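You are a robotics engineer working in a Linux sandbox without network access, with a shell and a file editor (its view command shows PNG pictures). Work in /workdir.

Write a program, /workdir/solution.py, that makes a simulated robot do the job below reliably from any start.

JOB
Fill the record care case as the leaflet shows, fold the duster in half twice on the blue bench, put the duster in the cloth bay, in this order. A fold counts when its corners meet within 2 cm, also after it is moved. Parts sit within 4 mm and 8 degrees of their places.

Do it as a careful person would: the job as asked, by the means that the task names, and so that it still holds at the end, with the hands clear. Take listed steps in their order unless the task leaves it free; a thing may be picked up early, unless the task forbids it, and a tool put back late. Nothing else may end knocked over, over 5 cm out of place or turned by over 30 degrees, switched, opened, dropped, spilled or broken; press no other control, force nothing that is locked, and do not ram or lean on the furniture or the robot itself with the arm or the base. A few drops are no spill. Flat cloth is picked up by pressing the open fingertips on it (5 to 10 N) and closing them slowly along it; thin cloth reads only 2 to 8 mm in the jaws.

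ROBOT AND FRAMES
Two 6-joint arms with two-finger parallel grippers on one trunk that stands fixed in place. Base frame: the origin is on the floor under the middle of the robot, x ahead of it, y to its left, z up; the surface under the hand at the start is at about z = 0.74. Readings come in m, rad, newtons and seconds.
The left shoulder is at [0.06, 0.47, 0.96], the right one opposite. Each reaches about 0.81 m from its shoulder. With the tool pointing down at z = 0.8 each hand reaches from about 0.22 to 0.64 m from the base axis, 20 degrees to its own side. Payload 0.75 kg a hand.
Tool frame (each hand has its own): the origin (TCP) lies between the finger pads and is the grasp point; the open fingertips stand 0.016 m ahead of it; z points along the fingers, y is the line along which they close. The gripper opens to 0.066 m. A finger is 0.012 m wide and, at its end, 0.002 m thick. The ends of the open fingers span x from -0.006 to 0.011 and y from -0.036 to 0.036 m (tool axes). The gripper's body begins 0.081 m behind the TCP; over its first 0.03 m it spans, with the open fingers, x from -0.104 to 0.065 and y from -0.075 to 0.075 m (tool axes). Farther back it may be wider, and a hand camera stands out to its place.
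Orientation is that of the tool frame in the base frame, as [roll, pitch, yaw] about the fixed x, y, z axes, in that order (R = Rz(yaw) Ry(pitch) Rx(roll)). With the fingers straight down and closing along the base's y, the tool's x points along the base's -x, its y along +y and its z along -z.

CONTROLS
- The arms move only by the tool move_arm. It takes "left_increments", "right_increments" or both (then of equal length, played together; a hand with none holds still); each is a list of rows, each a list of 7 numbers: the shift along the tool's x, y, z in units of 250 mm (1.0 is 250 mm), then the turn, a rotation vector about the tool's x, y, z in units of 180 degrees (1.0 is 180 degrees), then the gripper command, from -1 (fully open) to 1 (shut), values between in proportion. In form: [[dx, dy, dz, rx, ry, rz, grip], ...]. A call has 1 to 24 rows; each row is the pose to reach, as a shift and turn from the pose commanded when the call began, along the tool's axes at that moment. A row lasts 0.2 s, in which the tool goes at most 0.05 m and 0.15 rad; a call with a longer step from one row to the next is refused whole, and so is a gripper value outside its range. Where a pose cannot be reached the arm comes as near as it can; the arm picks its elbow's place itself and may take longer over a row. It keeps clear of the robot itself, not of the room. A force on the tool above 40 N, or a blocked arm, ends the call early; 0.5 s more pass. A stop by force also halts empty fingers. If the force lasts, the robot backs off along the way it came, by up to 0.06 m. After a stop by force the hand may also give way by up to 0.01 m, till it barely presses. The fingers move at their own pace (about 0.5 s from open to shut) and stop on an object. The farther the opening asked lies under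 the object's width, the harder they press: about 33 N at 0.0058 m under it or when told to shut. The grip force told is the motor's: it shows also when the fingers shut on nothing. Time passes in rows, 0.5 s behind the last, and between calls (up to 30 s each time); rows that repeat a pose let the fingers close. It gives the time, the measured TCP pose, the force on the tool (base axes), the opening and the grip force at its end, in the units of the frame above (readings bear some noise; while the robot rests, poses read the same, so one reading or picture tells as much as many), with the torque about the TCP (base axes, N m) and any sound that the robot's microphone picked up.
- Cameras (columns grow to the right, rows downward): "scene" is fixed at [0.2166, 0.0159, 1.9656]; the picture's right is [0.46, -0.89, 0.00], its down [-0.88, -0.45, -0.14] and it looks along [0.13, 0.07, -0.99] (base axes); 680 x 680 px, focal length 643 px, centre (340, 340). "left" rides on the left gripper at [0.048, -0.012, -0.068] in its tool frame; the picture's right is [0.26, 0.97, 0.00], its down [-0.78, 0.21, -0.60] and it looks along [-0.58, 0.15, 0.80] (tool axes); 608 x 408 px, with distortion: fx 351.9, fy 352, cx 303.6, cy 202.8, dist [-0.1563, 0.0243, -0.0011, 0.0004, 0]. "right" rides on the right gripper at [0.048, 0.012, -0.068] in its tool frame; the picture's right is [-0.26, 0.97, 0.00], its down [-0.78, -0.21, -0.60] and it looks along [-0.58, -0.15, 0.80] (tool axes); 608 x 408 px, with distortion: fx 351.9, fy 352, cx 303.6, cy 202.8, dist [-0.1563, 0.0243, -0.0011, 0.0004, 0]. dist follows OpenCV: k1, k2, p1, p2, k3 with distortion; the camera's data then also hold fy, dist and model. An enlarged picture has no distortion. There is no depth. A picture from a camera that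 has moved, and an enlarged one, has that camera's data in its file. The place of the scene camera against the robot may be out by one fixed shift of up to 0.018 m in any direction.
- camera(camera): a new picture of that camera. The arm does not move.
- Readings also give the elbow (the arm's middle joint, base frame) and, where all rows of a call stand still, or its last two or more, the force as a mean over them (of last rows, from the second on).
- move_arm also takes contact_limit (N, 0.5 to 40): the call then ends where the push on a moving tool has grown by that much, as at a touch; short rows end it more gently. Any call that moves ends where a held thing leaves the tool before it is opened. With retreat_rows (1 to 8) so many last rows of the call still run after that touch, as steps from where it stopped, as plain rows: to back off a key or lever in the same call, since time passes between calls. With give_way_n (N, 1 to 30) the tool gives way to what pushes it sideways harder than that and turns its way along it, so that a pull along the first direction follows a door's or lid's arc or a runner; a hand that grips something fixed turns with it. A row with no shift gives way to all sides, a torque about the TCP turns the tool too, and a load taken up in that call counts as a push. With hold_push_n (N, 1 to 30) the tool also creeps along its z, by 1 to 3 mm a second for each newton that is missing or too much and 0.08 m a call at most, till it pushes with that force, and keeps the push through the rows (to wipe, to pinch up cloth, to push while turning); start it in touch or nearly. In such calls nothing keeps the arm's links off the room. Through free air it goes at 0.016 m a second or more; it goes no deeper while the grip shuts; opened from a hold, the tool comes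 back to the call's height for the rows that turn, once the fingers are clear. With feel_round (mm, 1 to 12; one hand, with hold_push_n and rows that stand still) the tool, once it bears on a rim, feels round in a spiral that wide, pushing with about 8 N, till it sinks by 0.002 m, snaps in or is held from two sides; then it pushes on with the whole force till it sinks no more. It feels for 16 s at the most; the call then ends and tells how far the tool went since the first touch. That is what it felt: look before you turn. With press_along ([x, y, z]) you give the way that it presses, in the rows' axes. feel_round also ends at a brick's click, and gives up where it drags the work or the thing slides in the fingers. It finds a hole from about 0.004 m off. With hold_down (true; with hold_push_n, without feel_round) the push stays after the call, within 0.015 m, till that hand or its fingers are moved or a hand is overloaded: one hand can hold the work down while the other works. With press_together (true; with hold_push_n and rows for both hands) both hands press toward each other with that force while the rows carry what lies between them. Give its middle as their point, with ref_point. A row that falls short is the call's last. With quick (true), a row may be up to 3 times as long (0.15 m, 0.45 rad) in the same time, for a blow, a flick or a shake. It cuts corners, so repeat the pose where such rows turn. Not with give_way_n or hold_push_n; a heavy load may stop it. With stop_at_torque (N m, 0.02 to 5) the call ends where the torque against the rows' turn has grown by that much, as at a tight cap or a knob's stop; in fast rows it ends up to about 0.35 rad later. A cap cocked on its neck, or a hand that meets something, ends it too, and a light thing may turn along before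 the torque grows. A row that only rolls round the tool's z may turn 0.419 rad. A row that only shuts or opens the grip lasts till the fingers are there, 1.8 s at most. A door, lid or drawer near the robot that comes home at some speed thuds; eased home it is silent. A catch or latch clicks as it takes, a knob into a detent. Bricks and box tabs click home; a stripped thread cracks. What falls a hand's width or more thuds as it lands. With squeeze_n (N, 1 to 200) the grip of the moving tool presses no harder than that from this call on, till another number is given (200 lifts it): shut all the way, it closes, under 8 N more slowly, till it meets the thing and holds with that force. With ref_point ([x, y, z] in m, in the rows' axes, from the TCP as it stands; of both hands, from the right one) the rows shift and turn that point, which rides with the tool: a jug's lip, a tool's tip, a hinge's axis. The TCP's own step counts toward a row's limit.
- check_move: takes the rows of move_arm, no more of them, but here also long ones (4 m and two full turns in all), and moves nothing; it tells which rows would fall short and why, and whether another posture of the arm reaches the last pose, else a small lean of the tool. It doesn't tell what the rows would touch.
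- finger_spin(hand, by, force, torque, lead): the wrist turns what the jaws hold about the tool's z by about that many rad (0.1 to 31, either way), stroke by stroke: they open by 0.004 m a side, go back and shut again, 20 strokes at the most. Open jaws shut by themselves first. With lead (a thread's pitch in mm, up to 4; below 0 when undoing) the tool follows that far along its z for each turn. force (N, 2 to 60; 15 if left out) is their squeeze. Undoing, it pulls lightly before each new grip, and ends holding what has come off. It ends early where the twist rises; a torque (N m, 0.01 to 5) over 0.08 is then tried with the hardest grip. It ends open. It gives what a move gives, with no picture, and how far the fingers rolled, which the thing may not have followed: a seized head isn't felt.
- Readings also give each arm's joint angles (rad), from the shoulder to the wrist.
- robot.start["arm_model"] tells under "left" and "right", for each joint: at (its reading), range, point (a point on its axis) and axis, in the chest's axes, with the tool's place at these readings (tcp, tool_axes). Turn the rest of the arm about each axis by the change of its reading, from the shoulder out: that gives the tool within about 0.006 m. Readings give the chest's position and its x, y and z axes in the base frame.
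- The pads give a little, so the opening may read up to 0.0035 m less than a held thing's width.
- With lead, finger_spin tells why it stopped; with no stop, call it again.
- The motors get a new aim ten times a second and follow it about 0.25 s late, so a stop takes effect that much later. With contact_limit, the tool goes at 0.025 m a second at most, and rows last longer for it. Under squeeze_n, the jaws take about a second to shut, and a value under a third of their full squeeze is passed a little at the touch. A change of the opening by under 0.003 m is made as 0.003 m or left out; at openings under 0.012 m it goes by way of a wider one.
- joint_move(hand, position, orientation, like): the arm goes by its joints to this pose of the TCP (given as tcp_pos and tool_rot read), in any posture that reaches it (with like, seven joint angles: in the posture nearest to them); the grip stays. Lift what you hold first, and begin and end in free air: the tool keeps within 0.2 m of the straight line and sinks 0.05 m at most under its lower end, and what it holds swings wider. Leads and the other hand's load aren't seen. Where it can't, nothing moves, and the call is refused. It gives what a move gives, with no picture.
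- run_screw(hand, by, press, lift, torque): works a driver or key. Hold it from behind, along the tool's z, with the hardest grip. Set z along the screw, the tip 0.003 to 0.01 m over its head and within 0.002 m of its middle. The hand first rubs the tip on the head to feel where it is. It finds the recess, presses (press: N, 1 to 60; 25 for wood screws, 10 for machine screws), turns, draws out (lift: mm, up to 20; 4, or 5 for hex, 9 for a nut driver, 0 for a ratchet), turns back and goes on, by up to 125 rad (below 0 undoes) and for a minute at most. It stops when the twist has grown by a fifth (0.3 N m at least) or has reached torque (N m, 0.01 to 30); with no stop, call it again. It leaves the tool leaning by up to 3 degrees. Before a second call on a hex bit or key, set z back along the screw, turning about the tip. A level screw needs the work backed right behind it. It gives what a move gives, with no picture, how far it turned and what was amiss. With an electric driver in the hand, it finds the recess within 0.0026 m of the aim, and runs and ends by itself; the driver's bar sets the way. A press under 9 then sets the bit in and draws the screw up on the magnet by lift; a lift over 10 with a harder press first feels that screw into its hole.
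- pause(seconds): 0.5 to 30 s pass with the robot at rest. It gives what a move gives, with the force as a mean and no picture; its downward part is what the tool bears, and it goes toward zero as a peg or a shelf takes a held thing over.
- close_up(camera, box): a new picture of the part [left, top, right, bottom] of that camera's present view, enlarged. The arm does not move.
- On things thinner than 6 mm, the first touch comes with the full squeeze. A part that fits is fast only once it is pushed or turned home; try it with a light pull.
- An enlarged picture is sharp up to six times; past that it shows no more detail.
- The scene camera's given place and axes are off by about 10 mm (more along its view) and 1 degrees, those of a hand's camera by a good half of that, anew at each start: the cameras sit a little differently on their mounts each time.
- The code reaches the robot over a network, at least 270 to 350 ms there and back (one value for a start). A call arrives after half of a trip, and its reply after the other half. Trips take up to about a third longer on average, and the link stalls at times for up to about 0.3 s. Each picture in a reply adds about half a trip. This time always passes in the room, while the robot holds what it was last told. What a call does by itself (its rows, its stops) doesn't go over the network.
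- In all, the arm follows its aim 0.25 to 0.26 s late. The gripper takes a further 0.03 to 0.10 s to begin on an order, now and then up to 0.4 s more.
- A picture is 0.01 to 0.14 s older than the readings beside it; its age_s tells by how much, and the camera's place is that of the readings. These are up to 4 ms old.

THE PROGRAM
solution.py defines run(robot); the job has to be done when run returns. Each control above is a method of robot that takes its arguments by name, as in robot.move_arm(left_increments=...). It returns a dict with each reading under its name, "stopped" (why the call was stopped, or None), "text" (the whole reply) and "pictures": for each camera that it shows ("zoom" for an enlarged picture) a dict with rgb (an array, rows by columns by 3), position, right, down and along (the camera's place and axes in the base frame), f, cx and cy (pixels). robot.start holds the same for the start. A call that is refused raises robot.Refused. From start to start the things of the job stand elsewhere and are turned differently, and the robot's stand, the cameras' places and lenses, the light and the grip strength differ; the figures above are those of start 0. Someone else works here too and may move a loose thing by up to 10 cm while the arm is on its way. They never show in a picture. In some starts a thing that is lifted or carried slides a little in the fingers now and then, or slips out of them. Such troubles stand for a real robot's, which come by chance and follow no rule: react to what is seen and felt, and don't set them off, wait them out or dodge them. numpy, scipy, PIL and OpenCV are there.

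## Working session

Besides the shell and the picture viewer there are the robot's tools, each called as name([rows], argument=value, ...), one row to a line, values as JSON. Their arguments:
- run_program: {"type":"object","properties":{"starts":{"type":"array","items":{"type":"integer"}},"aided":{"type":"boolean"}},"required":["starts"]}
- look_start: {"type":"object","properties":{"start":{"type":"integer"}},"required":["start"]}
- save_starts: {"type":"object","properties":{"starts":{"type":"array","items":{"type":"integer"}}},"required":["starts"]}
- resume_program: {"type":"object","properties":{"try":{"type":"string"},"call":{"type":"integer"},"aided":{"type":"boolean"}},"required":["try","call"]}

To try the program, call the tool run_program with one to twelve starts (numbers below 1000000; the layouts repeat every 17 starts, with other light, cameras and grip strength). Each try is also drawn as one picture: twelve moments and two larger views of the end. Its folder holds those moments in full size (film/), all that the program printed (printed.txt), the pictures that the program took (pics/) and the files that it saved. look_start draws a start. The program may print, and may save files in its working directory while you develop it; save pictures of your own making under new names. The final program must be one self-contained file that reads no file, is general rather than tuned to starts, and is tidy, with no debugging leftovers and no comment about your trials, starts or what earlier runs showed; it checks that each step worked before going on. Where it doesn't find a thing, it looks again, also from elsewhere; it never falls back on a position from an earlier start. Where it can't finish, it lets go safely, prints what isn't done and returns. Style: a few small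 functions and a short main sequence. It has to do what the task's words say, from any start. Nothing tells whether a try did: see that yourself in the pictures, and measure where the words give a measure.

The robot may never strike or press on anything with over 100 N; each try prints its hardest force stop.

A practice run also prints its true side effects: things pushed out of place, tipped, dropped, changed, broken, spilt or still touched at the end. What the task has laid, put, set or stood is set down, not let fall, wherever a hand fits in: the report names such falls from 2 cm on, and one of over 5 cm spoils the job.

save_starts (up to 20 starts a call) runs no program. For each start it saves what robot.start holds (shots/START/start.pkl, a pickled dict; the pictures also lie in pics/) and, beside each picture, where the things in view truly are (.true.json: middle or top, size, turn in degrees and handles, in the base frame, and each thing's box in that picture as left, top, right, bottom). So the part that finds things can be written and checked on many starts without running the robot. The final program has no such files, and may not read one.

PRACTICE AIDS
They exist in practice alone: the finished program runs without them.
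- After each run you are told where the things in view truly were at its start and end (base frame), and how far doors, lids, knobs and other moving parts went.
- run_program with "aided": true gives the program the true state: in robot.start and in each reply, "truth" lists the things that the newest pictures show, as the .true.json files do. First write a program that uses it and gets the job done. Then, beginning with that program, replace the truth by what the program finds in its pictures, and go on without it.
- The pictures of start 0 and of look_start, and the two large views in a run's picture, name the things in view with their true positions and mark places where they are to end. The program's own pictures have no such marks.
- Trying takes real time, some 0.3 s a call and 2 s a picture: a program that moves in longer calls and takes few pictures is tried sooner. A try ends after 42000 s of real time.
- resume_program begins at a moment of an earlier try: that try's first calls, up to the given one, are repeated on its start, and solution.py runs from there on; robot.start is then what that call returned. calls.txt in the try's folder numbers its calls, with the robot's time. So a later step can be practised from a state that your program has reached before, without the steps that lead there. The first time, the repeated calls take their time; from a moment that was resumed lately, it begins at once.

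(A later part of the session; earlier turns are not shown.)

```bash
cd /workdir; cat src/10_geometry.py src/30_arm.py src/70_main.py
```

```text
"""Fill the record care case, fold the duster twice and lay it in the cloth bay.

All poses are 4x4 matrices in one room frame: that of the scene camera, levelled on the case.
The case also serves as the target on which both arms are calibrated.
"""
from collections import namedtuple
from contextlib import suppress
from copy import copy
from functools import cache
from itertools import product

import cv2
import numpy as np
from scipy.optimize import least_squares
from scipy.spatial import ConvexHull
from scipy.spatial.transform import Rotation

BENCH = 0.74
QUARTER_TURN = np.pi / 2


class Unfinished(Exception):
    """A step of the job could not be done."""


class Retry(Exception):
    """Things are not as they were seen, or an arm was stopped; the step begins anew with a fresh look."""


# ---------------------------------------------------------------- geometry

def pose(shift=(0, 0, 0), turn=(0, 0, 0)):
    T = np.eye(4)
    T[:3, :3] = cv2.Rodrigues(np.array(turn, float))[0]
    T[:3, 3] = shift
    return T


def flat(x, y, z, yaw=0.0):
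    return pose((x, y, z), (0, 0, yaw))


def about(point, turn):
    return pose(point, turn) @ pose(-point)


def inv(T):
    U = np.eye(4)
    U[:3, :3] = T[:3, :3].T
    U[:3, 3] = -U[:3, :3] @ T[:3, 3]
    return U


def apply(T, points):
    return np.asarray(points) @ T[:3, :3].T + T[:3, 3]


def twist(T):
    """Shift and rotation vector of a pose."""
    return np.r_[T[:3, 3], Rotation.from_matrix(T[:3, :3]).as_rotvec()]


def bearing(v):
    return np.arctan2(v[1], v[0])


def heading(T):
    return bearing(T[:, 0])


def raised(T, height):
    return pose((0, 0, height)) @ T


def blend(A, B, share):
    step = share * twist(inv(A) @ B)
    return A @ pose(step[:3], step[3:])


def tool(point, yaw, tilt=0.0):
    """Tool pose with the fingers down, leaning by tilt toward the heading yaw; they close across it."""
    return pose(point, (0, 0, yaw)) @ pose(turn=(0, np.pi - tilt, 0))


def unit(v):
    return v / (np.linalg.norm(v, axis=-1, keepdims=True) + 1e-12)


def lift(points, z):
    return np.c_[points, np.broadcast_to(z, len(points))]


def grid(*axes):
    return np.stack(np.meshgrid(*axes, indexing="ij"), -1).reshape(-1, len(axes))


def outside(core, radius, points):
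    """Signed distance in the plane from a rectangle of half size core, grown by radius."""
    d = np.abs(points[..., :2]) - core
    return np.linalg.norm(np.maximum(d, 0), axis=-1) + np.minimum(d.max(-1), 0) - radius


def outline(core, radius, spacing):
    """Points round that grown rectangle, and their outward normals."""
    points, normals = [], []
    if radius > 0:
        count = 4 * int(np.ceil(radius * np.pi / 2 / spacing))
        angle = (np.arange(count) + 0.5) * 2 * np.pi / count
        normals.append(np.c_[np.cos(angle), np.sin(angle)])
        points.append(np.sign(normals[0]) * core + radius * normals[0])
    for axis, sign in product((0, 1), (-1, 1)):
        count = int(2 * core[1 - axis] / spacing)
        along = ((np.arange(count) + 0.5) / max(count, 1) * 2 - 1) * core[1 - axis]
        normals.append(np.tile(sign * np.eye(2)[axis], (count, 1)))
        points.append(normals[-1] * (core[axis] + radius) + np.outer(along, np.eye(2)[1 - axis]))
    return np.vstack(points), np.vstack(normals)


# ---------------------------------------------------------------- the arms

UPPER, FORE, HAND, CRANK = np.hypot(0.05955, 0.3), 0.3, 0.1997, np.arctan2(0.05955, 0.3)
OPEN = 0.066
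SAFE = BENCH + 0.16
MOUNTS = {"left": pose((0.0476, -0.0125, -0.0677), (-0.5435, -0.4178, 1.2642)),
          "right": pose((0.0475, 0.0125, -0.0668), (-0.4484, -0.5820, 1.7592))}
GIVE = np.array([0, 3.7, 3, 6, 10, 0]) / 1000  # of the joints, in rad for a newton metre
ERROR_SIGMA = np.repeat([0.015, 0.05, 0.02, 0.02, 0.004, 0.007], 3)


def forward(q):
    """Tool pose from the shoulder for six joint angles."""
    upper = pose(turn=(0, 0, q[0])) @ pose(turn=(0, q[1] + CRANK, 0)) @ pose((0, 0, UPPER), (0, q[2] - CRANK, 0))
    return upper @ pose((0, 0, FORE), (0, 0, q[3])) @ pose(turn=(0, q[4], 0)) @ pose((0, 0, HAND), (0, 0, q[5]))


def backward(T):
    """Joint angles for a tool pose from the shoulder; the elbow stays a little bent where it is out of reach."""
    wrist = T[:3, 3] - HAND * T[:3, 2]
    bend = np.arccos(np.clip((wrist @ wrist - UPPER ** 2 - FORE ** 2) / (2 * UPPER * FORE), -1, 0.96))
    waist = np.arctan2(wrist[1], wrist[0])
    lean = np.arctan2(np.hypot(*wrist[:2]), wrist[2]) - np.arctan2(FORE * np.sin(bend), UPPER + FORE * np.cos(bend))
    M = (pose(turn=(0, 0, waist)) @ pose(turn=(0, lean + bend, 0))).T @ T
    return np.array([waist, lean - CRANK, bend + CRANK, np.arctan2(M[1, 2], M[0, 2]),
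                     np.arccos(np.clip(M[2, 2], -1, 1)), np.arctan2(M[2, 1], -M[2, 0])])


def moments(q, load):
    """Torque on the shoulder from the arm and its load, and on the elbow and the wrist from the load alone."""
    elbow = UPPER * np.sin(q[1] + CRANK)
    wrist, reach = elbow + FORE * np.sin(q[1] + q[2]), np.hypot(*forward(q)[:2, 3])
    return np.array([0, 8 * elbow + 7.9 * wrist + (3.4 + load) * reach, load * (reach - elbow), 0, load * (reach - wrist), 0])


def friction_lead(q, direction, load):
    """How far the joints' aim has to lie from q to hold them there (direction 0) or to move them on (+-1)."""
    torque = moments(q, load)
    band = (3, 12.5, 7.5, 1.5, 4.5, 2.5) + torque * (0, 1.2, 0.5, 0, 2, 0)
    return band * direction / 1000 - GIVE * torque - (0, 0, 0.005, 0, 0, 0)


def sweep(start, end, pace=1.0):
    """A path on which all joints turn evenly."""
    count = int(np.abs((end - start) / (0.07, 0.1, 0.13, 0.12, 0.12, 0.12)).max() / pace) + 1
    return [start + (end - start) * (k + 1) / count for k in range(count)]


def finger_corners(opening, side):
    """Corners of the wedge that holds one finger, in the tool frame."""
    tip = grid((-0.006, 0.011), (0, 0.003), (0.016,))
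    root = grid((-0.031, 0.035), (0, 0.032), (-0.052,))
    return (np.vstack([tip, root]) + (0, opening / 2, 0)) * (1, side, 1)


class Arm:
    """One arm, moved and read in the room frame."""

    def __init__(self, robot, side):
        self.robot, self.side = robot, side
        self.shoulder = pose(np.add(robot.start["arm_model"][side]["point"][1], robot.start["chest position"]))
        self.errors = np.zeros(18)  # joint offsets, then shift and turn of the arm's foot and of its camera
        self.trim = np.zeros(6)  # what the joints need on top of their lead, as learnt at the present spot
        self.bench = None  # the bench's colour in its camera
        self.grip, self.load = OPEN, 0.0
        self.read(robot.start)
        self.aim = self.told

    def read(self, reply):
        turn = Rotation.from_euler("xyz", reply[self.side + "_tool_rot"]).as_rotvec()
        self.told = pose(reply[self.side + "_tcp_pos"], turn)
        self.opening = reply[self.side + "_opening"]
        self.force = np.array(reply[self.side + "_force"])

    @property
    def q(self):
        return backward(inv(self.shoulder) @ self.told)

    @property
    def T(self):
        return self.place(self.q)

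    @property
    def foot(self):
        """The shoulder's place in the room frame."""
        return self.shoulder @ pose(self.errors[6:9], self.errors[9:12])

    def place(self, q):
        return self.foot @ forward(q + self.errors[:6])

    def joints(self, T):
        return backward(inv(self.foot) @ T) - self.errors[:6]

    def reaches(self, T):
        q = self.joints(T)
        return abs(q[0]) < 1.5 and -0.6 < q[1] < 1.19 and 0.55 < q[2] < 2.65 and abs(q[3]) < 1.7 and 0.3 < q[4] < 2.1 and abs(q[5]) < 2.9

    def eye(self, told):
        """True pose of the hand camera from the pose told with a picture."""
        mount = MOUNTS[self.side]
        q = backward(inv(self.shoulder) @ told @ inv(mount))
        return self.place(q) @ pose(self.errors[12:15], self.errors[15:]) @ mount

    def look(self):
        view = View(self.robot.camera(camera=self.side)["pictures"][self.side])
        self.told = view.told @ inv(MOUNTS[self.side])
        view.T, view.bench = self.eye(view.told), view.bench if self.bench is None else self.bench
        for side in (-1, 1):
            corners = finger_corners(self.opening, side)
            share = np.linspace(0, 1, 8)[:, None, None, None]
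            points = (corners[:4, None] * (1 - share) + corners[None, 4:] * share).reshape(-1, 3)
            pixels = view.project(apply(self.T, points)).astype(np.int32)
            cv2.fillConvexPoly(view.hidden, cv2.convexHull(pixels), 1)
        return view

    def jump(self, T):
        """Go through free air by the robot's own planning, which also sets the aim anew."""
        self.aim = self.shoulder @ forward(self.joints(T))
        angles = Rotation.from_matrix(self.aim[:3, :3]).as_euler("xyz")
        check([self], self.robot.joint_move(hand=self.side, position=self.aim[:3, 3].tolist(), orientation=angles.tolist()))

    def row(self, aim):
        return [*(twist(inv(self.aim) @ aim) / np.repeat([0.25, np.pi], 3)).tolist(), float(1 - 2 * self.grip / OPEN)]

    def lead(self, q, direction):
        return q + friction_lead(q, direction, self.load) + self.trim

    def leads(self, path, rest):
        """Joint aims that lead each joint along a path against its friction; at rest the lead is taken off."""
        steps = np.diff([self.q] + path, axis=0)
        steps += 0.3 * (path[-1] - self.q) * (len(path) < 9)
        aims = [self.lead(q, np.clip(step / 0.0008, -1, 1)) for q, step in zip(path, steps)]
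        return aims + [aims[-1]] * 2 + [self.lead(path[-1], 0)] if rest else aims

    def follow(self, path, rest=True):
        play({self: self.leads(path, rest)})

    def line(self, start, goal, step):
        gap = twist(inv(start) @ goal)
        count = int(max(np.linalg.norm(gap[:3]) / step, np.linalg.norm(gap[3:]) / 0.11)) + 1
        return [self.joints(blend(start, goal, (k + 1) / count)) for k in range(count)]

    def move(self, *goals, step=0.03, rest=True):
        """Go straight from pose to pose."""
        self.follow([q for leg in zip((self.T, *goals), goals) for q in self.line(*leg, step)], rest)

    def lower(self, start, goal, step=0.002):
        """Come from start to goal in one steady move, as small corrections stick and jump; gives what it is off."""
        self.follow(self.line(self.T, start, 0.008) + self.line(start, goal, step))
        return (self.T - goal)[:3, 3]

    def settle(self, start, goal, tolerance, tries=3):
        """Come down like that through free air, learning the joints' friction, till it ends near enough."""
        for _ in range(tries):
            off = self.lower(start, goal, 0.003)
            self.trim = self.trim + np.clip(0.6 * (self.joints(goal) - self.q), -0.006, 0.006)
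            if np.linalg.norm(off * (1, 1, 0.6)) < tolerance:
                return

    def swing(self, goal):
        """Go to a pose high above the bench by turning all joints evenly."""
        self.follow(sweep(self.q, self.joints(goal)))

    def stay(self, grips, **options):
        """Keep the aim while the jaws go through these openings."""
        self.grip = grips[-1]
        rows = [[0.0] * 6 + [float(1 - 2 * grip / OPEN)] for grip in grips]
        check([self], self.robot.move_arm(**{self.side + "_increments": rows}, **options))

    def parking(self, aside=0.24):
        out = np.sign(self.shoulder[1, 3])
        return tool(self.shoulder[:3, 3] + (0.2, aside * out, 0.04), 0.6 * out)


def check(arms, reply):
    """Take the readings of a call. One that ended early leaves the arms resting where they got to."""
    for arm in arms:
        arm.read(reply)
    if reply["stopped"] or "out of reach" in reply["text"]:
        for arm in arms:
            arm.aim = arm.shoulder @ forward(arm.lead(arm.q, 0))
        raise Retry(reply["stopped"] or "out of reach")


def play(aims):
    """Play each arm's list of joint aims as rows, all in step."""
    rows = {arm: [arm.aim] for arm in aims}
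    for angles in zip(*aims.values()):
        legs = {arm: (rows[arm][-1], arm.shoulder @ forward(q)) for arm, q in zip(aims, angles)}
        steps = np.array([twist(inv(start) @ end) for start, end in legs.values()]).reshape(-1, 2, 3)
        count = int((np.linalg.norm(steps, axis=-1) / (0.047, 0.14)).max()) + 1
        for arm, leg in legs.items():
            rows[arm] += [blend(*leg, (k + 1) / count) for k in range(count)]
    for first in range(1, max(map(len, rows.values()), default=0), 24):
        batch = {arm: poses[first:first + 24] for arm, poses in rows.items()}
        check(batch, arm.robot.move_arm(**{arm.side + "_increments": [arm.row(T) for T in batch[arm]] for arm in batch}))
        for arm in batch:
            arm.aim = batch[arm][-1]


def viewpoints(arm, case, count):
    """Poses from which the hand camera sees the case, as unlike in their joint angles as can be."""
    mount, options = MOUNTS[arm.side][:3, 3], []
    middle, sight = apply(case, (0, -0.07, FOAM)), unit(np.array([-0.42, mount[1], 0.9]))
    for yaw, tilt, roll in product(np.radians(np.arange(-120, 121, 10)), np.arange(-0.45, 0.7, 0.18), (-0.35, 0, 0.35)):
        turned = tool((0, 0, 0), yaw, tilt) @ pose(turn=roll * sight)
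        for distance in np.arange(0.22, 0.8, 0.06):
            T = pose(middle - apply(turned, mount + distance * sight)) @ turned
            if 0.25 < T[0, 3] < middle[0] + 0.1 and SAFE < T[2, 3] < SAFE + 0.2 and arm.reaches(T) and arm.joints(T)[4] < 1.9:
                options.append((distance + 0.1 * abs(tilt + 0.2), T))
    if len(options) < count:
        raise Unfinished("the %s hand has no view of the case" % arm.side)
    options.sort(key=lambda option: option[0])
    poses = [T for cost, T in options if cost < options[0][0] + 0.18]
    angles, chosen = np.array([arm.joints(T) for T in poses]) * (2, 3, 2, 1.5, 1.5, 0.6), [0]
    while len(chosen) < count:
        chosen.append(np.linalg.norm(angles[:, None] - angles[chosen], axis=-1).min(1).argmax())
    order = [chosen.pop(0)]
    while chosen:
        order.append(chosen.pop(np.linalg.norm(angles[chosen] - angles[order[-1]], axis=1).argmin()))
    return [poses[k] for k in order]


def solve_errors(arm, case, sightings):
    """Set the arm's errors to those that best explain how its camera saw the case."""
    def misfit(errors):
        arm.errors = errors
        gaps = [root @ twist(inv(arm.eye(told) @ seen) @ case) for told, seen, root in sightings]
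        return np.r_[np.ravel(gaps), errors / ERROR_SIGMA]

    arm.errors = least_squares(misfit, arm.errors, loss="soft_l1", f_scale=3, x_scale=ERROR_SIGMA, max_nfev=12).x


def sight_case(view, guess):
    """The case as the camera sees it, with the weight of that sighting; None if it is not found."""
    seen, share, information = fit_case(view, guess)
    if share < 0.7:
        return None
    spread = np.linalg.inv(information + np.eye(6)) + np.diag(np.repeat([1.5e-4, 4e-4], 3) ** 2)
    return view.told, inv(view.T) @ seen, np.linalg.cholesky(np.linalg.inv(spread)).T


def calibrate(arm, case, count=8):
    """Find the arm's errors from pictures of the case."""
    views, sightings = [], []
    for T in viewpoints(arm, case, count):
        with suppress(Retry):
            arm.swing(T)
        views.append(arm.look())
        guess = case if len(sightings) > 2 else match_case(views[-1], case[:2, 3], 0.09, heading(case) + np.arange(-0.2, 0.21, 0.05))
        sightings += filter(None, [sight_case(views[-1], guess)])
        if sightings:
            solve_errors(arm, case, sightings)
    for view in views:
        view.T = arm.eye(view.told)
    sightings = list(filter(None, [sight_case(view, case) for view in views]))
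    if len(sightings) < 5:
        raise Unfinished("the %s hand's camera did not find the case" % arm.side)
    solve_errors(arm, case, sightings)
    arm.bench = np.median([view.bench for view in views], axis=0)
    arm.swing(arm.parking())
    arm.jump(arm.parking())


# ---------------------------------------------------------------- the job

def get_ready(robot, arms):
    """Clear the fixed camera's view, find the case, and calibrate both arms on it."""
    for aside in (0.24, 0.34, 0.14):
        for arm in arms:
            persist(arm.jump, arm.parking(aside))
        with suppress(Unfinished):
            scene = Scene(robot)
            break
    else:
        raise Unfinished("the case was not found")
    for arm in arms:
        calibrate(arm, scene.case)
    return scene


def give_up(arm):
    """Set down what the hand holds, let go and lift the hand clear."""
    def rows(heights):
        return {arm.side + "_increments": [arm.row(raised(arm.aim, height)) for height in heights]}

    with suppress(arm.robot.Refused):
        if arm.grip == 0:
            arm.robot.move_arm(**rows(np.linspace(-0.01, -0.24, 24)), contact_limit=15)
            arm.grip = min(arm.opening + 2 * EASE + 0.004, OPEN)
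            arm.robot.move_arm(**rows([0, 0, 0]))
        if arm.T[2, 3] < SAFE:
            arm.robot.move_arm(**rows(np.linspace(0.01, 0.12, 12)))


def run(robot):
    arms = [Arm(robot, "left"), Arm(robot, "right")]
    steps = {"fill the case": pack, "fold the duster twice": fold_twice, "put the duster in its bay": stow}
    try:
        scene = get_ready(robot, arms)
        for name, step in list(steps.items()):
            step(scene, arms)
            del steps[name]
    except (Unfinished, Retry, robot.Refused) as trouble:
        for arm in arms:
            give_up(arm)
        print("Stopped: %s. Not done: %s." % (trouble, "; ".join(steps)))
```

```bash
cd /workdir; cat e62.py trc.py; cat sc.sh pk.py; for s in 1702 1704 1706 1707 1708 1714; do echo == $s; cut -c1-200 runs/145_start$s/notes.txt | head -60; done
```

```text
def peek(S,label,*arms):
    for a in arms: a.look()
    S.robot.camera(camera='scene'); note('PEEK',label,[(a.side[0],mm(a.opening).item(),a.force[2].item()) for a in arms],mi(apply(inv(S.case),truth_corners(S.robot,S))[:,:2]))
def cloth_only(robot):
    arms=[Arm(robot,'left'),Arm(robot,'right')]; S=Scene.__new__(Scene)
    S=get_ready(robot,arms); KEEP['case']=S.case
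    for a in arms: KEEP[a.side]=a.errors; KEEP[a.side+'_bench']=a.bench
    v=S.zoom(apply(S.case,(0.15,0,0)),0.38); S.find_leaflet(v); S.find_parts(v,PARTS)
    return S,arms
_pinch=pinch
def pinch(scene,touches,opening,push,creep=0):
    if push<25: return _pinch(scene,touches,opening,push,creep)
    right,left=touches; v=variant(2)
    aims=press(scene,touches,opening,9)
    strong={a:pushing(aims[a],18) for a in aims}; aims[right]=strong[right]
    play({a:[aims[a]]*2 for a in aims})
    for share in [*np.linspace(0.1,1,10),1]: set_jaws(aims,opening*(1-share))
    peek(scene,'weak',left,right)
    aims=strong; play({a:[aims[a]]*3 for a in aims})
    def jaws(o):
        for a in ([left],[left,right])[v]: a.grip=o
        for _ in range(2):
            with suppress(Retry): return play({a:[aim] for a,aim in aims.items()})
    for share in np.linspace(0.1,1,10): jaws(opening*share)
    peek(scene,'opened',left,right)
    for share in [*np.linspace(0.1,1,10),1]: jaws(opening*(1-share))
    peek(scene,'again',left,right)
    carry({arm: [present_touch(arm, touch[3]) + (0, 0, 0.01, 0, 0, 0)] for arm, touch in touches.items()}, 0.004)
def main(robot):
    S,arms=cloth_only(robot)
    with suppress(Unfinished): fold_twice(S,arms)
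run=harness(main)

# tracing wrappers for the cloth
def mm(v): return (np.asarray(v)*1000).round(1)
def mi(v): return str((np.asarray(v)*1000).round().astype(int).tolist()).replace(' ','')
def wrap(name,after=None,before=None,owner=None):
    f=getattr(owner,name) if owner else globals()[name]
    def g(*a,**k):
        if before: before(*a,**k)
        r=f(*a,**k)
        if after: after(r,*a,**k)
        return r
    if owner: setattr(owner,name,g)
    else: globals()[name]=g
def truth_corners(robot,S): return apply(room(robot,S),np.array(thing(robot,'duster')['own_corners']))
def tcorners(S,label='',half=0.26,at=(0.02,0.26,0)):
    robot=S.robot; v=S.zoom(apply(S.case,at),half)
    if not robot.truth: return
    t=thing(robot,'duster'); c=truth_corners(robot,S); KEEP.setdefault('corners',{})[v.n]=c
    d=np.linalg.norm(c[:,None]-c,axis=-1)*1000
    note('TRUE',label,mi(apply(inv(S.case),c)),'d',d[np.triu_indices(4,1)].round().astype(int),'top',t['top_z']); return c
def variant(n):
    f='/workdir/cache/variant'; k=int(open(f).read()) if os.path.exists(f) else 0; open(f,'w').write(str(k+1)); note('VARIANT',k%n); return k%n
def packed(robot,pat,jump=True):
    S,L,R=resumed(robot,pat); S.places={p:S.pocket(p) for p in PARTS}; S.leaflet=None; S.duster=None
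    if jump:
        L.jump(L.parking()); R.jump(R.parking()); S.find_leaflet(S.zoom(apply(S.case,(0.15,0,0)),0.38))
    return S,L,R
def _sd(r,S,a):
    extra=''
    if S.robot.truth:
        c=truth_corners(S.robot,S); d=np.linalg.norm(c[:,None,:2]-r[:,:2],axis=-1); extra='off '+mi(c[:,:2]-r[d.argmin(1),:2])
    note('see',a.side[0],mi(apply(inv(S.case),r)[:,:2]),'spans',mi(spans(r)),extra)
wrap('see_duster',_sd)
wrap('release',lambda r,S,arms: tcorners(S,'released'))
wrap('pinch',lambda r,S,t,o,p,c=0: note('pinched',[(a.side[0],mm(a.opening).item()) for a in t]))
wrap('press',lambda r,S,t,o,p: note('pressed',[(a.side[0],mi(present_touch(a,0)[:3]-t[a][:3]),'roll',round(a.T[2,1],3),'lean',present_touch(a,0)[4].round(2).item(),a.force[2].round().item()) for a in t]))
wrap('slide',before=lambda S,a,s,g: note('slide',mi(apply(inv(S.case),s[:3])),s[3].round(2),'->',mi(apply(inv(S.case),g[:3])),g[3].round(2)))
wrap('in_bay',lambda r,S,a: (tcorners(S,'END',0.16,(0,0.06,0)),note('IN_BAY',r)))
wrap('release',before=lambda S,arms: sys.exc_info()[1] and note('RETRY cloth',repr(sys.exc_info()[1])[:100],[a.opening for a in arms]))
def which(robot):
    """the run whose log holds the moment that is resumed"""
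    import glob
    I=pickle.load(open('/workdir/cache/index.pkl','rb')); I.pop('done'); r=robot.start
    K=np.array([np.r_[k[0]/1000,k[1],k[2]] for k in I]); return list(I.values())[np.linalg.norm(K-np.r_[r['clock']/1000,r['left_tcp_pos'],r['right_tcp_pos']],axis=1).argmin()]
def tips(S,*arms): return [mi(apply(inv(S.case),present_touch(a,0)[:3])) for a in arms]
SC=[]
wrap('fold_twice',before=lambda S,arms: (SC.append(S),note('PACKED')))
wrap('duster_moved',lambda r,S: r and note('MOVED'))
wrap('give_up',before=lambda a: a.side=='left' and note(traceback.format_exc()))
def _carry(r,routes,*a):
    S=SC and SC[-1]
    if S and S.robot.truth and len(routes)==2 and min(a.T[2,3] for a in routes)>BENCH+0.1:
        S.robot.camera(camera='scene'); note('LIFTED',*tips(S,*routes),mi(apply(inv(S.case),truth_corners(S.robot,S))))
wrap('carry',_carry)
wrap('corner_tip',lambda r,S,a,g,i: note('tip',mi(r-g)))
def _pj(r,S,t,o,p,c=0): [S.robot.close_up(camera=a.side,box=[200,0,500,225]) for a in t]
wrap('pinch',_pj)
#!/bin/bash
# sc.sh RUN : cloth summary
for d in /workdir/runs/$1*; do echo "== $(basename $d) packing: $(grep -c PLAN $d/notes.txt) moves, $(grep -c 'SINK False' $d/notes.txt) misses, retries: $(grep 'RETRY' $d/notes.txt | grep -v 'RETRY cloth' | sed -E 's/.*RETRY //; s/Retry\(//; s/ open.*//' | cut -c1-50 | tr '\n' ';')"
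sed -n '/PACKED/,$p' $d/notes.txt | grep -E "^\[.*(PACKED|slide|pinched|TRUE|RETRY|REPLY|IN_BAY|DONE)" | grep -v "left the tool" | awk '/slide/{s=1; printf "slide; "; next} /TRUE/&&s{s=0; next} {print}' | sed -E "s/^\[([0-9]+) [0-9]+\]/\1/; s/TRUE (released|END) .* d /\1 /; s/[(),']//g; s/  +/ /g" | cut -c1-100 | tr '\n' ';'; echo; grep -E "Error|\.Unfinished|\.Retry" $d/notes.txt | cut -c1-150; done
# pk.py cols height run:n,n ... : montage of the pictures of calls n (harness numbering)
import sys
from tools import *
ims=[];lab=[];H=int(sys.argv[2])
for a in sys.argv[3:]:
    r,ns=a.split(':'); d=rd(r)[-1]; D=load(d); allv=[v['n'] for v in D['views']]
    calls=[l['n'] for l in D['log'] if l['call'] in ('camera','close_up')]
    fs=sorted([f for f in glob.glob(d+'/pics/*.png') if not os.path.basename(f).startswith('000')],key=lambda f:int(os.path.basename(f).split('_')[0]))
    for n in ns.split(','):
        sel=[c for c in calls if int(n.split('-')[0])<=c<=int(n.split('-')[-1])] if '-' in n else [max(c for c in calls if c<=int(n))]
        for c in sel:
            im=cv2.imread(fs[calls.index(c)-len(calls)])[...,::-1]; ims.append(cv2.resize(im,(H*im.shape[1]//im.shape[0],H),interpolation=cv2.INTER_AREA)); lab.append('%s:%d'%(r[:3],c))
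mont(ims,int(sys.argv[1]),'v/a.png',labels=lab,scale=1)
== 1702
[45 111] PACKED
[52 131] see l [[-59,271],[238,301],[199,591],[-98,546]] spans [[298,301],[278,293]] off [[-1,-1],[0,-1],[-1,0],[-6,3]]
[52 131] slide [85,326,0] -1.46 -> [24,266,0] -1.57
[56 143] pressed [('l', '[0,0,1]', 'roll', np.float64(0.001), 'lean', 0.0, 10.0)]
[62 159] TRUE released [[-100,536,1],[-119,239,1],[176,222,1],[193,519,1]] d [298 418 293 295 419 297] top 0.743
[69 178] see l [[-121,238],[174,222],[194,518],[-99,537]] spans [[295,294],[300,297]] off [[-1,-1],[2,1],[2,0],[-1,1]]
[74 198] pressed [('r', '[1,1,2]', 'roll', np.float64(-0.003), 'lean', 0.49, 16.0), ('l', '[1,0,2]', 'roll', np.float64(-0.002), 'lean', 0.0, 19.0)]
[86 218] pinched [('r', 1.9), ('l', 1.9)]
[90 223] LIFTED [27,239,156] [50,515,164] [[47,527,27],[24,233,21],[29,232,20],[50,528,28]]
[104 264] TRUE released [[184,373,2],[-114,370,1],[-114,370,1],[184,371,1]] d [298 298   2   0 298 298] top 0.75
[111 283] see l [[-113,222],[187,224],[186,372],[-115,372]] spans [[300,301],[151,148]] off [[-2,1],[1,-2],[1,-2],[-2,-1]]
[111 283] VARIANT 1
[117 304] pressed [('r', '[1,1,2]', 'roll', np.float64(-0.003), 'lean', 0.55, 12.0), ('l', '[2,1,1]', 'roll', np.float64(-0.004), 'lean', -0.25, 14.0)]
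[120 309] REPLY move_arm stopped in row 1 (right hand): the held thing left the tool; the commanded pose is now the measured one
[127 321] REPLY move_arm stopped in row 1 (right hand): the held thing left the tool; the commanded pose is now the measured one
[134 326] PEEK weak [('l', 1.9, 18.3), ('r', 1.7, 27.9)] [[163,365],[-92,361],[-95,362],[172,359]]
[148 341] PEEK opened [('l', 43.5, 29.7), ('r', 43.5, 30.7)] [[173,367],[-111,370],[-115,370],[179,363]]
[152 350] REPLY move_arm stopped in row 1 (left hand): the held thing left the tool; the commanded pose is now the measured one
[163 370] PEEK again [('l', 8.8, 33.7), ('r', 2.3, 29.2)] [[156,372],[-94,362],[-97,363],[165,364]]
[166 378] LIFTED [30,236,149] [35,359,154] [[29,381,32],[22,365,22],[2,322,1],[69,325,1]]
[180 416] TRUE released [[-111,391,1],[-123,378,2],[-170,310,-1],[-169,311,-3]] d [ 18 100  99  83  81   2] top 0.77
[195 451] cpu 11.686130121
== 1704
[47 116] PACKED
[54 135] see l [[-58,271],[239,301],[200,593],[-97,545]] spans [[299,301],[278,294]] off [[-2,0],[-1,-1],[-2,0],[-6,0]]
[54 135] slide [86,326,0] -1.47 -> [22,265,0] -1.57
[57 142] MOVED
[57 142] RETRY cloth Retry('the duster is not where it was') [0.0661, 0.0661]
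[65 160] TRUE released [[-99,545,1],[-59,270,1],[237,301,1],[194,593,1]] d [278 415 297 298 410 295] top 0.759
[72 177] see l [[-58,271],[240,301],[200,593],[-97,546]] spans [[299,301],[278,294]] off [[-2,-1],[-1,-1],[-3,0],[-6,0]]
[72 177] slide [87,326,0] -1.47 -> [22,265,0] -1.57
[75 184] MOVED
[75 184] RETRY cloth Retry('the duster is not where it was') [0.0661, 0.0661]
[83 202] TRUE released [[-99,545,1],[-59,270,1],[237,301,1],[194,593,1]] d [278 415 297 298 410 295] top 0.759
[90 219] see l [[-58,270],[240,301],[200,592],[-97,545]] spans [[299,301],[278,294]] off [[-2,0],[-1,0],[-3,0],[-6,1]]
[90 219] slide [87,325,0] -1.47 -> [22,265,0] -1.57
[93 226] MOVED
[93 226] RETRY cloth Retry('the duster is not where it was') [0.0661, 0.0661]
[101 244] TRUE released [[-99,545,1],[-59,270,1],[237,301,1],[194,593,1]] d [278 415 297 298 410 295] top 0.759
[108 261] see l [[-58,271],[239,301],[200,593],[-97,546]] spans [[299,301],[278,294]] off [[-2,-1],[-1,-1],[-2,0],[-6,0]]
[108 261] slide [86,326,0] -1.47 -> [22,265,0] -1.57
[111 268] MOVED
[111 268] RETRY cloth Retry('the duster is not where it was') [0.0661, 0.0661]
[119 286] TRUE released [[-99,545,1],[-59,270,1],[237,301,1],[194,593,1]] d [278 415 297 298 410 295] top 0.759
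[126 303] see l [[-58,271],[239,301],[199,593],[-98,546]] spans [[299,301],[278,294]] off [[-1,-1],[-1,-1],[-2,0],[-5,0]]
[126 303] slide [86,326,0] -1.46 -> [22,265,0] -1.57
[129 310] MOVED
[129 310] RETRY cloth Retry('the duster is not where it was') [0.0661, 0.0661]
[137 328] TRUE released [[-99,545,1],[-59,270,1],[237,301,1],[194,593,1]] d [278 415 297 298 410 295] top 0.759
[144 345] see l [[-58,271],[239,301],[200,593],[-98,546]] spans [[299,301],[278,294]] off [[-1,-1],[-1,-1],[-2,0],[-6,0]]
[144 345] slide [86,326,0] -1.46 -> [22,265,0] -1.57
[147 352] MOVED
[147 352] RETRY cloth Retry('the duster is not where it was') [0.0661, 0.0661]
[155 370] TRUE released [[-99,545,1],[-59,270,1],[237,301,1],[194,593,1]] d [278 415 297 298 410 295] top 0.759
[162 387] see l [[-58,271],[239,301],[200,593],[-98,545]] spans [[299,301],[278,294]] off [[-1,0],[-1,-1],[-2,0],[-6,0]]
[162 387] slide [86,326,0] -1.47 -> [22,265,0] -1.57
[165 394] MOVED
[165 394] RETRY cloth Retry('the duster is not where it was') [0.0661, 0.0661]
[173 412] TRUE released [[-99,545,1],[-59,270,1],[237,301,1],[194,593,1]] d [278 415 297 298 410 295] top 0.759
[180 428] see l [[-58,271],[239,301],[200,593],[-98,546]] spans [[299,301],[278,294]] off [[-1,-1],[-1,-1],[-2,0],[-6,0]]
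[180 428] slide [87,326,0] -1.47 -> [22,265,0] -1.57
[183 436] MOVED
[183 436] RETRY cloth Retry('the duster is not where it was') [0.0661, 0.0661]
[191 454] TRUE released [[-99,545,1],[-59,270,1],[237,301,1],[194,593,1]] d [278 415 297 298 410 295] top 0.759
[198 471] see l [[-58,271],[239,301],[200,593],[-97,546]] spans [[299,301],[278,294]] off [[-2,-1],[-1,-1],[-2,0],[-6,0]]
[198 471] slide [86,326,0] -1.47 -> [22,265,0] -1.57
[201 478] MOVED
[201 478] RETRY cloth Retry('the duster is not where it was') [0.0661, 0.0661]
[209 496] TRUE released [[-99,545,1],[-59,270,1],[237,301,1],[194,593,1]] d [278 415 297 298 410 295] top 0.759
[216 512] see l [[-58,271],[239,301],[200,593],[-97,546]] spans [[299,301],[278,294]] off [[-2,-1],[-1,-1],[-2,0],[-6,0]]
[216 512] slide [86,326,0] -1.47 -> [22,265,0] -1.57
[219 520] MOVED
[219 520] RETRY cloth Retry('the duster is not where it was') [0.0661, 0.0661]
[227 538] TRUE released [[-99,545,1],[-59,270,1],[237,301,1],[194,593,1]] d [278 415 297 298 410 295] top 0.759
[234 554] see l [[-58,271],[239,302],[199,593],[-98,546]] spans [[299,301],[278,294]] off [[-1,-1],[-1,-1],[-2,-1],[-5,0]]
[234 554] slide [86,326,0] -1.47 -> [22,265,0] -1.57
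[237 562] MOVED
[237 562] RETRY cloth Retry('the duster is not where it was') [0.0661, 0.0661]
[245 579] TRUE released [[-99,545,1],[-59,270,1],[237,301,1],[194,593,1]] d [278 415 297 298 410 295] top 0.759
[252 596] see l [[-58,271],[239,301],[200,593],[-97,546]] spans [[299,301],[278,294]] off [[-2,-1],[-1,-1],[-2,0],[-6,0]]
[252 596] slide [86,326,0] -1.47 -> [22,265,0] -1.57
[255 603] MOVED
[255 603] RETRY cloth Retry('the duster is not where it was') [0.0661, 0.0661]
== 1706
[45 110] PACKED
[52 130] see l [[-58,271],[239,301],[199,592],[-97,545]] spans [[298,301],[277,294]] off [[-2,0],[-1,-1],[-2,0],[-5,1]]
[52 130] slide [86,326,0] -1.48 -> [24,267,0] -1.57
[56 142] pressed [('l', '[2,-1,2]', 'roll', np.float64(0.005), 'lean', 0.0, 11.0)]
[62 157] TRUE released [[-109,533,1],[-121,234,1],[175,226,1],[184,523,1]] d [299 418 293 296 420 297] top 0.743
[69 174] see l [[-122,234],[174,226],[186,523],[-108,533]] spans [[296,294],[300,296]] off [[-1,0],[1,0],[1,0],[-2,1]]
[74 193] pressed [('r', '[1,2,3]', 'roll', np.float64(-0.001), 'lean', 0.51, 17.0), ('l', '[2,0,2]', 'roll', np.float64(-0.007), 'lean', -0.0, 22.0)]
[77 198] REPLY move_arm stopped in row 1 (left hand): the held thing left the tool; the commanded pose is now the measured one
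[81 203] REPLY move_arm stopped in row 1 (left hand): the held thing left the tool; the commanded pose is now the measured one
[85 208] REPLY move_arm stopped in row 1 (right hand): the held thing left the tool; the commanded pose is now the measured one
[86 210] REPLY move_arm stopped in row 1 (left hand): the held thing left the tool; the commanded pose is now the measured one
[89 215] pinched [('r', 1.6), ('l', 1.8)]
[93 220] LIFTED [28,240,152] [40,516,158] [[32,529,22],[21,234,16],[35,232,16],[35,530,22]]
[107 260] TRUE released [[181,375,2],[-117,366,2],[-118,366,1],[181,374,1]] d [298 299   1   1 298 299] top 0.752
[114 278] see l [[-113,218],[187,227],[184,375],[-117,368]] spans [[299,301],[149,149]] off [[-3,0],[0,-2],[-1,-2],[-3,-1]]
[114 278] VARIANT 1
[120 299] pressed [('r', '[1,2,3]', 'roll', np.float64(-0.002), 'lean', 0.57, 13.0), ('l', '[2,-1,2]', 'roll', np.float64(-0.004), 'lean', -0.25, 12.0)]
[124 305] REPLY move_arm stopped in row 1 (right hand): the held thing left the tool; the commanded pose is now the measured one
[126 308] REPLY move_arm stopped in row 1 (right hand): the held thing left the tool; the commanded pose is now the measured one
[129 312] REPLY move_arm stopped in row 1 (right hand): the held thing left the tool; the commanded pose is now the measured one
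[132 317] REPLY move_arm stopped in row 1 (right hand): the held thing left the tool; the commanded pose is now the measured one
[139 327] PEEK weak [('l', 4.9, 16.9), ('r', 2.3, 28.2)] [[162,376],[-99,368],[-99,370],[164,375]]
[153 343] PEEK opened [('l', 42.5, 28.0), ('r', 43.4, 32.0)] [[176,375],[-114,371],[-114,372],[178,374]]
[155 348] REPLY move_arm stopped in row 1 (left hand): the held thing left the tool; the commanded pose is now the measured one
[158 352] REPLY move_arm stopped in row 1 (right hand): the held thing left the tool; the commanded pose is now the measured one
[161 356] REPLY move_arm stopped in row 1 (left hand): the held thing left the tool; the commanded pose is now the measured one
[170 368] PEEK again [('l', 7.0, 28.1), ('r', 6.5, 28.5)] [[159,378],[-100,366],[-100,368],[162,376]]
[173 376] LIFTED [30,238,145] [33,357,155] [[50,387,30],[13,388,31],[39,385,23],[47,387,26]]
[187 414] TRUE released [[-128,382,1],[-134,376,3],[-134,378,2],[-130,381,1]] d [9 7 2 2 7 5] top 0.756
[194 433] see l [[-127,229],[25,236],[20,385],[-133,381]] spans [[153,154],[153,150]] off [[5,1],[-1,-5],[-1,-3],[3,0]]
[194 433] cpu 10.871964756
== 1707
[46 114] PACKED
[53 135] see l [[-58,271],[237,301],[199,592],[-99,545]] spans [[297,301],[277,293]] off [[0,0],[-1,-1],[0,0],[-5,1]]
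[53 135] slide [56,529,0] -1.41 -> [21,674,0] -1.57
[57 147] pressed [('l', '[2,-1,3]', 'roll', np.float64(0.008), 'lean', 0.0, 10.0)]
[62 162] TRUE released [[-131,702,1],[-117,404,1],[174,415,1],[167,712,1]] d [298 419 298 291 419 297] top 0.742
[69 180] see l [[-121,405],[170,415],[169,712],[-130,704]] spans [[292,299],[300,297]] off [[-1,-2],[4,-1],[4,0],[-2,0]]
[74 199] pressed [('r', '[1,1,2]', 'roll', np.float64(-0.002), 'lean', 0.46, 16.0), ('l', '[3,0,2]', 'roll', np.float64(-0.007), 'lean', -0.0, 23.0)]
[82 212] REPLY move_arm stopped in row 1 (left hand): the held thing left the tool; the commanded pose is now the measured one
[87 220] pinched [('r', 1.7), ('l', 1.7)]
[91 225] LIFTED [19,420,149] [21,696,157] [[14,709,21],[11,415,15],[20,413,13],[20,710,20]]
[105 264] TRUE released [[179,564,2],[-118,557,1],[-121,552,1],[176,564,1]] d [297 300   3   6 294 297] top 0.752
[112 283] see l [[-116,410],[183,416],[181,564],[-122,559]] spans [[299,303],[150,148]] off [[-2,0],[4,-2],[1,-7],[-5,0]]
[112 283] VARIANT 0
[118 304] pressed [('r', '[1,1,2]', 'roll', np.float64(-0.001), 'lean', 0.54, 13.0), ('l', '[1,-1,2]', 'roll', np.float64(-0.004), 'lean', -0.25, 14.0)]
[124 314] REPLY move_arm stopped in row 1 (right hand): the held thing left the tool; the commanded pose is now the measured one
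[127 319] REPLY move_arm stopped in row 1 (right hand): the held thing left the tool; the commanded pose is now the measured one
[130 323] REPLY move_arm stopped in row 1 (left hand): the held thing left the tool; the commanded pose is now the measured one
[136 327] PEEK weak [('l', 2.7, 19.2), ('r', 1.7, 29.5)] [[165,558],[-98,562],[-101,561],[165,558]]
[150 344] PEEK opened [('l', 43.0, 29.1), ('r', 1.7, 29.1)] [[178,543],[-113,548],[-116,547],[178,543]]
[154 351] REPLY move_arm stopped in row 1 (left hand): the held thing left the tool; the commanded pose is now the measured one
[156 354] REPLY move_arm stopped in row 1 (left hand): the held thing left the tool; the commanded pose is now the measured one
[166 369] PEEK again [('l', 4.0, 34.5), ('r', 1.7, 30.1)] [[151,569],[-101,559],[-103,559],[160,562]]
[169 376] LIFTED [27,430,155] [26,547,155] [[31,559,26],[12,547,22],[12,552,19],[30,556,18]]
[183 418] TRUE released [[-119,577,1],[-130,569,4],[-128,573,2],[-126,572,1]] d [14 10  9  5  6  2] top 0.755
[190 438] see l [[-136,423],[17,417],[23,566],[-130,577]] spans [[153,153],[154,149]] off [[11,0],[0,-8],[2,-4],[4,-5]]
[190 438] cpu 10.794031764
== 1708
[45 102] PACKED
[52 121] see l [[-57,271],[240,302],[201,592],[-97,546]] spans [[298,301],[278,293]] off [[-2,-1],[-2,-1],[-3,-1],[-7,1]]
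[52 121] slide [87,326,0] -1.47 -> [23,265,0] -1.57
[56 133] pressed [('l', '[1,0,3]', 'roll', np.float64(0.003), 'lean', 0.0, 13.0)]
[62 148] TRUE released [[-102,532,1],[-120,235,1],[175,220,1],[191,516,1]] d [298 417 293 295 419 296] top 0.743
[69 165] see l [[-121,235],[174,220],[193,517],[-101,534]] spans [[296,294],[300,297]] off [[-1,-2],[1,0],[1,0],[-2,-1]]
[74 184] pressed [('r', '[2,0,2]', 'roll', np.float64(-0.001), 'lean', 0.52, 16.0), ('l', '[2,0,3]', 'roll', np.float64(-0.005), 'lean', -0.0, 25.0)]
[77 189] REPLY move_arm stopped in row 1 (left hand): the held thing left the tool; the commanded pose is now the measured one
[80 193] REPLY move_arm stopped in row 1 (left hand): the held thing left the tool; the commanded pose is now the measured one
[83 198] REPLY move_arm stopped in row 1 (left hand): the held thing left the tool; the commanded pose is now the measured one
[85 201] REPLY move_arm stopped in row 1 (left hand): the held thing left the tool; the commanded pose is now the measured one
[90 208] pinched [('r', 1.6), ('l', 1.8)]
[94 213] LIFTED [25,236,151] [47,513,158] [[44,525,21],[19,231,15],[25,230,14],[46,526,21]]
[108 255] TRUE released [[182,373,2],[-117,371,2],[-118,371,1],[181,371,1]] d [299 300   2   1 298 299] top 0.75
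[115 273] see l [[-116,225],[184,224],[184,373],[-117,374]] spans [[300,301],[148,149]] off [[-2,0],[0,-3],[-1,-3],[-3,-2]]
[115 273] VARIANT 0
[121 293] pressed [('r', '[2,1,3]', 'roll', np.float64(-0.004), 'lean', 0.59, 11.0), ('l', '[2,-1,2]', 'roll', np.float64(-0.009), 'lean', -0.26, 16.0)]
[124 298] REPLY move_arm stopped in row 1 (right hand): the held thing left the tool; the commanded pose is now the measured one
[128 305] REPLY move_arm stopped in row 1 (right hand): the held thing left the tool; the commanded pose is now the measured one
[131 309] REPLY move_arm stopped in row 1 (right hand): the held thing left the tool; the commanded pose is now the measured one
[134 314] REPLY move_arm stopped in row 1 (left hand): the held thing left the tool; the commanded pose is now the measured one
[140 317] PEEK weak [('l', 3.2, 18.9), ('r', 1.8, 26.1)] [[168,357],[-96,371],[-98,370],[168,356]]
[154 332] PEEK opened [('l', 42.1, 31.8), ('r', 1.8, 26.4)] [[177,345],[-111,355],[-113,355],[177,344]]
[157 338] REPLY move_arm stopped in row 1 (left hand): the held thing left the tool; the commanded pose is now the measured one
[160 342] REPLY move_arm stopped in row 1 (left hand): the held thing left the tool; the commanded pose is now the measured one
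[163 346] REPLY move_arm stopped in row 1 (left hand): the held thing left the tool; the commanded pose is now the measured one
[171 357] PEEK again [('l', 6.7, 31.2), ('r', 1.8, 28.5)] [[160,363],[-99,367],[-99,368],[164,358]]
[174 364] LIFTED [29,239,148] [34,357,155] [[48,361,20],[29,361,21],[31,365,16],[47,357,15]]
[188 402] TRUE released [[-124,368,1],[-130,371,3],[-132,371,1],[-131,363,1]] d [7 9 9 3 8 8] top 0.763
[195 421] see l [[-126,221],[23,227],[24,379],[-131,372]] spans [[150,156],[150,152]] off [[7,-4],[1,-1],[-1,-1],[0,-9]]
[195 421] cpu 10.636411384
== 1714
[45 104] PACKED
[52 122] see l [[-60,270],[237,301],[198,592],[-100,545]] spans [[298,301],[278,293]] off [[1,0],[1,0],[0,0],[-4,1]]
[52 122] slide [84,326,0] -1.46 -> [24,265,0] -1.57
[56 134] pressed [('l', '[1,0,1]', 'roll', np.float64(0.003), 'lean', 0.0, 12.0)]
[62 148] TRUE released [[-106,532,1],[-119,234,1],[176,225,1],[187,522,1]] d [298 417 293 295 420 297] top 0.743
[69 166] see l [[-122,233],[174,225],[188,521],[-107,533]] spans [[296,294],[300,297]] off [[1,-1],[3,1],[2,0],[-1,1]]
[74 184] pressed [('r', '[1,1,3]', 'roll', np.float64(-0.0), 'lean', 0.54, 17.0), ('l', '[1,0,3]', 'roll', np.float64(-0.005), 'lean', -0.0, 22.0)]
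[86 204] pinched [('r', 1.7), ('l', 1.9)]
[90 209] LIFTED [26,239,159] [44,515,167] [[40,530,31],[21,234,23],[22,235,22],[44,530,32]]
[104 247] TRUE released [[185,371,2],[-114,369,1],[-113,370,1],[186,369,1]] d [299 298   2   1 300 299] top 0.748
[111 265] see l [[-113,222],[186,221],[187,370],[-114,371]] spans [[299,300],[149,149]] off [[-2,1],[0,-2],[1,-1],[-1,-1]]
[111 265] VARIANT 0
[117 285] pressed [('r', '[1,1,3]', 'roll', np.float64(-0.001), 'lean', 0.58, 13.0), ('l', '[1,0,2]', 'roll', np.float64(-0.001), 'lean', -0.25, 14.0)]
[121 291] REPLY move_arm stopped in row 1 (right hand): the held thing left the tool; the commanded pose is now the measured one
[133 309] PEEK weak [('l', 2.7, 14.7), ('r', 2.4, 30.3)] [[152,377],[-89,377],[-88,378],[173,364]]
[147 324] PEEK opened [('l', 43.5, 29.0), ('r', 2.4, 31.0)] [[166,364],[-105,362],[-106,363],[185,349]]
[161 348] PEEK again [('l', 8.7, 32.0), ('r', 2.4, 29.7)] [[154,375],[-94,373],[-94,373],[170,364]]
[164 356] LIFTED [31,236,158] [37,356,156] [[47,383,41],[22,367,27],[37,364,19],[41,367,20]]
[177 398] TRUE released [[-84,404,1],[-126,378,2],[-127,379,1],[-124,385,1]] d [49 50 44  2  7  7] top 0.761
[184 416] see l [[-125,225],[24,235],[30,373],[-129,413]] spans [[150,164],[189,138]] off [[45,-9],[3,-35],[2,-34],[5,-28]]
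[184 416] cpu 10.516358659
```

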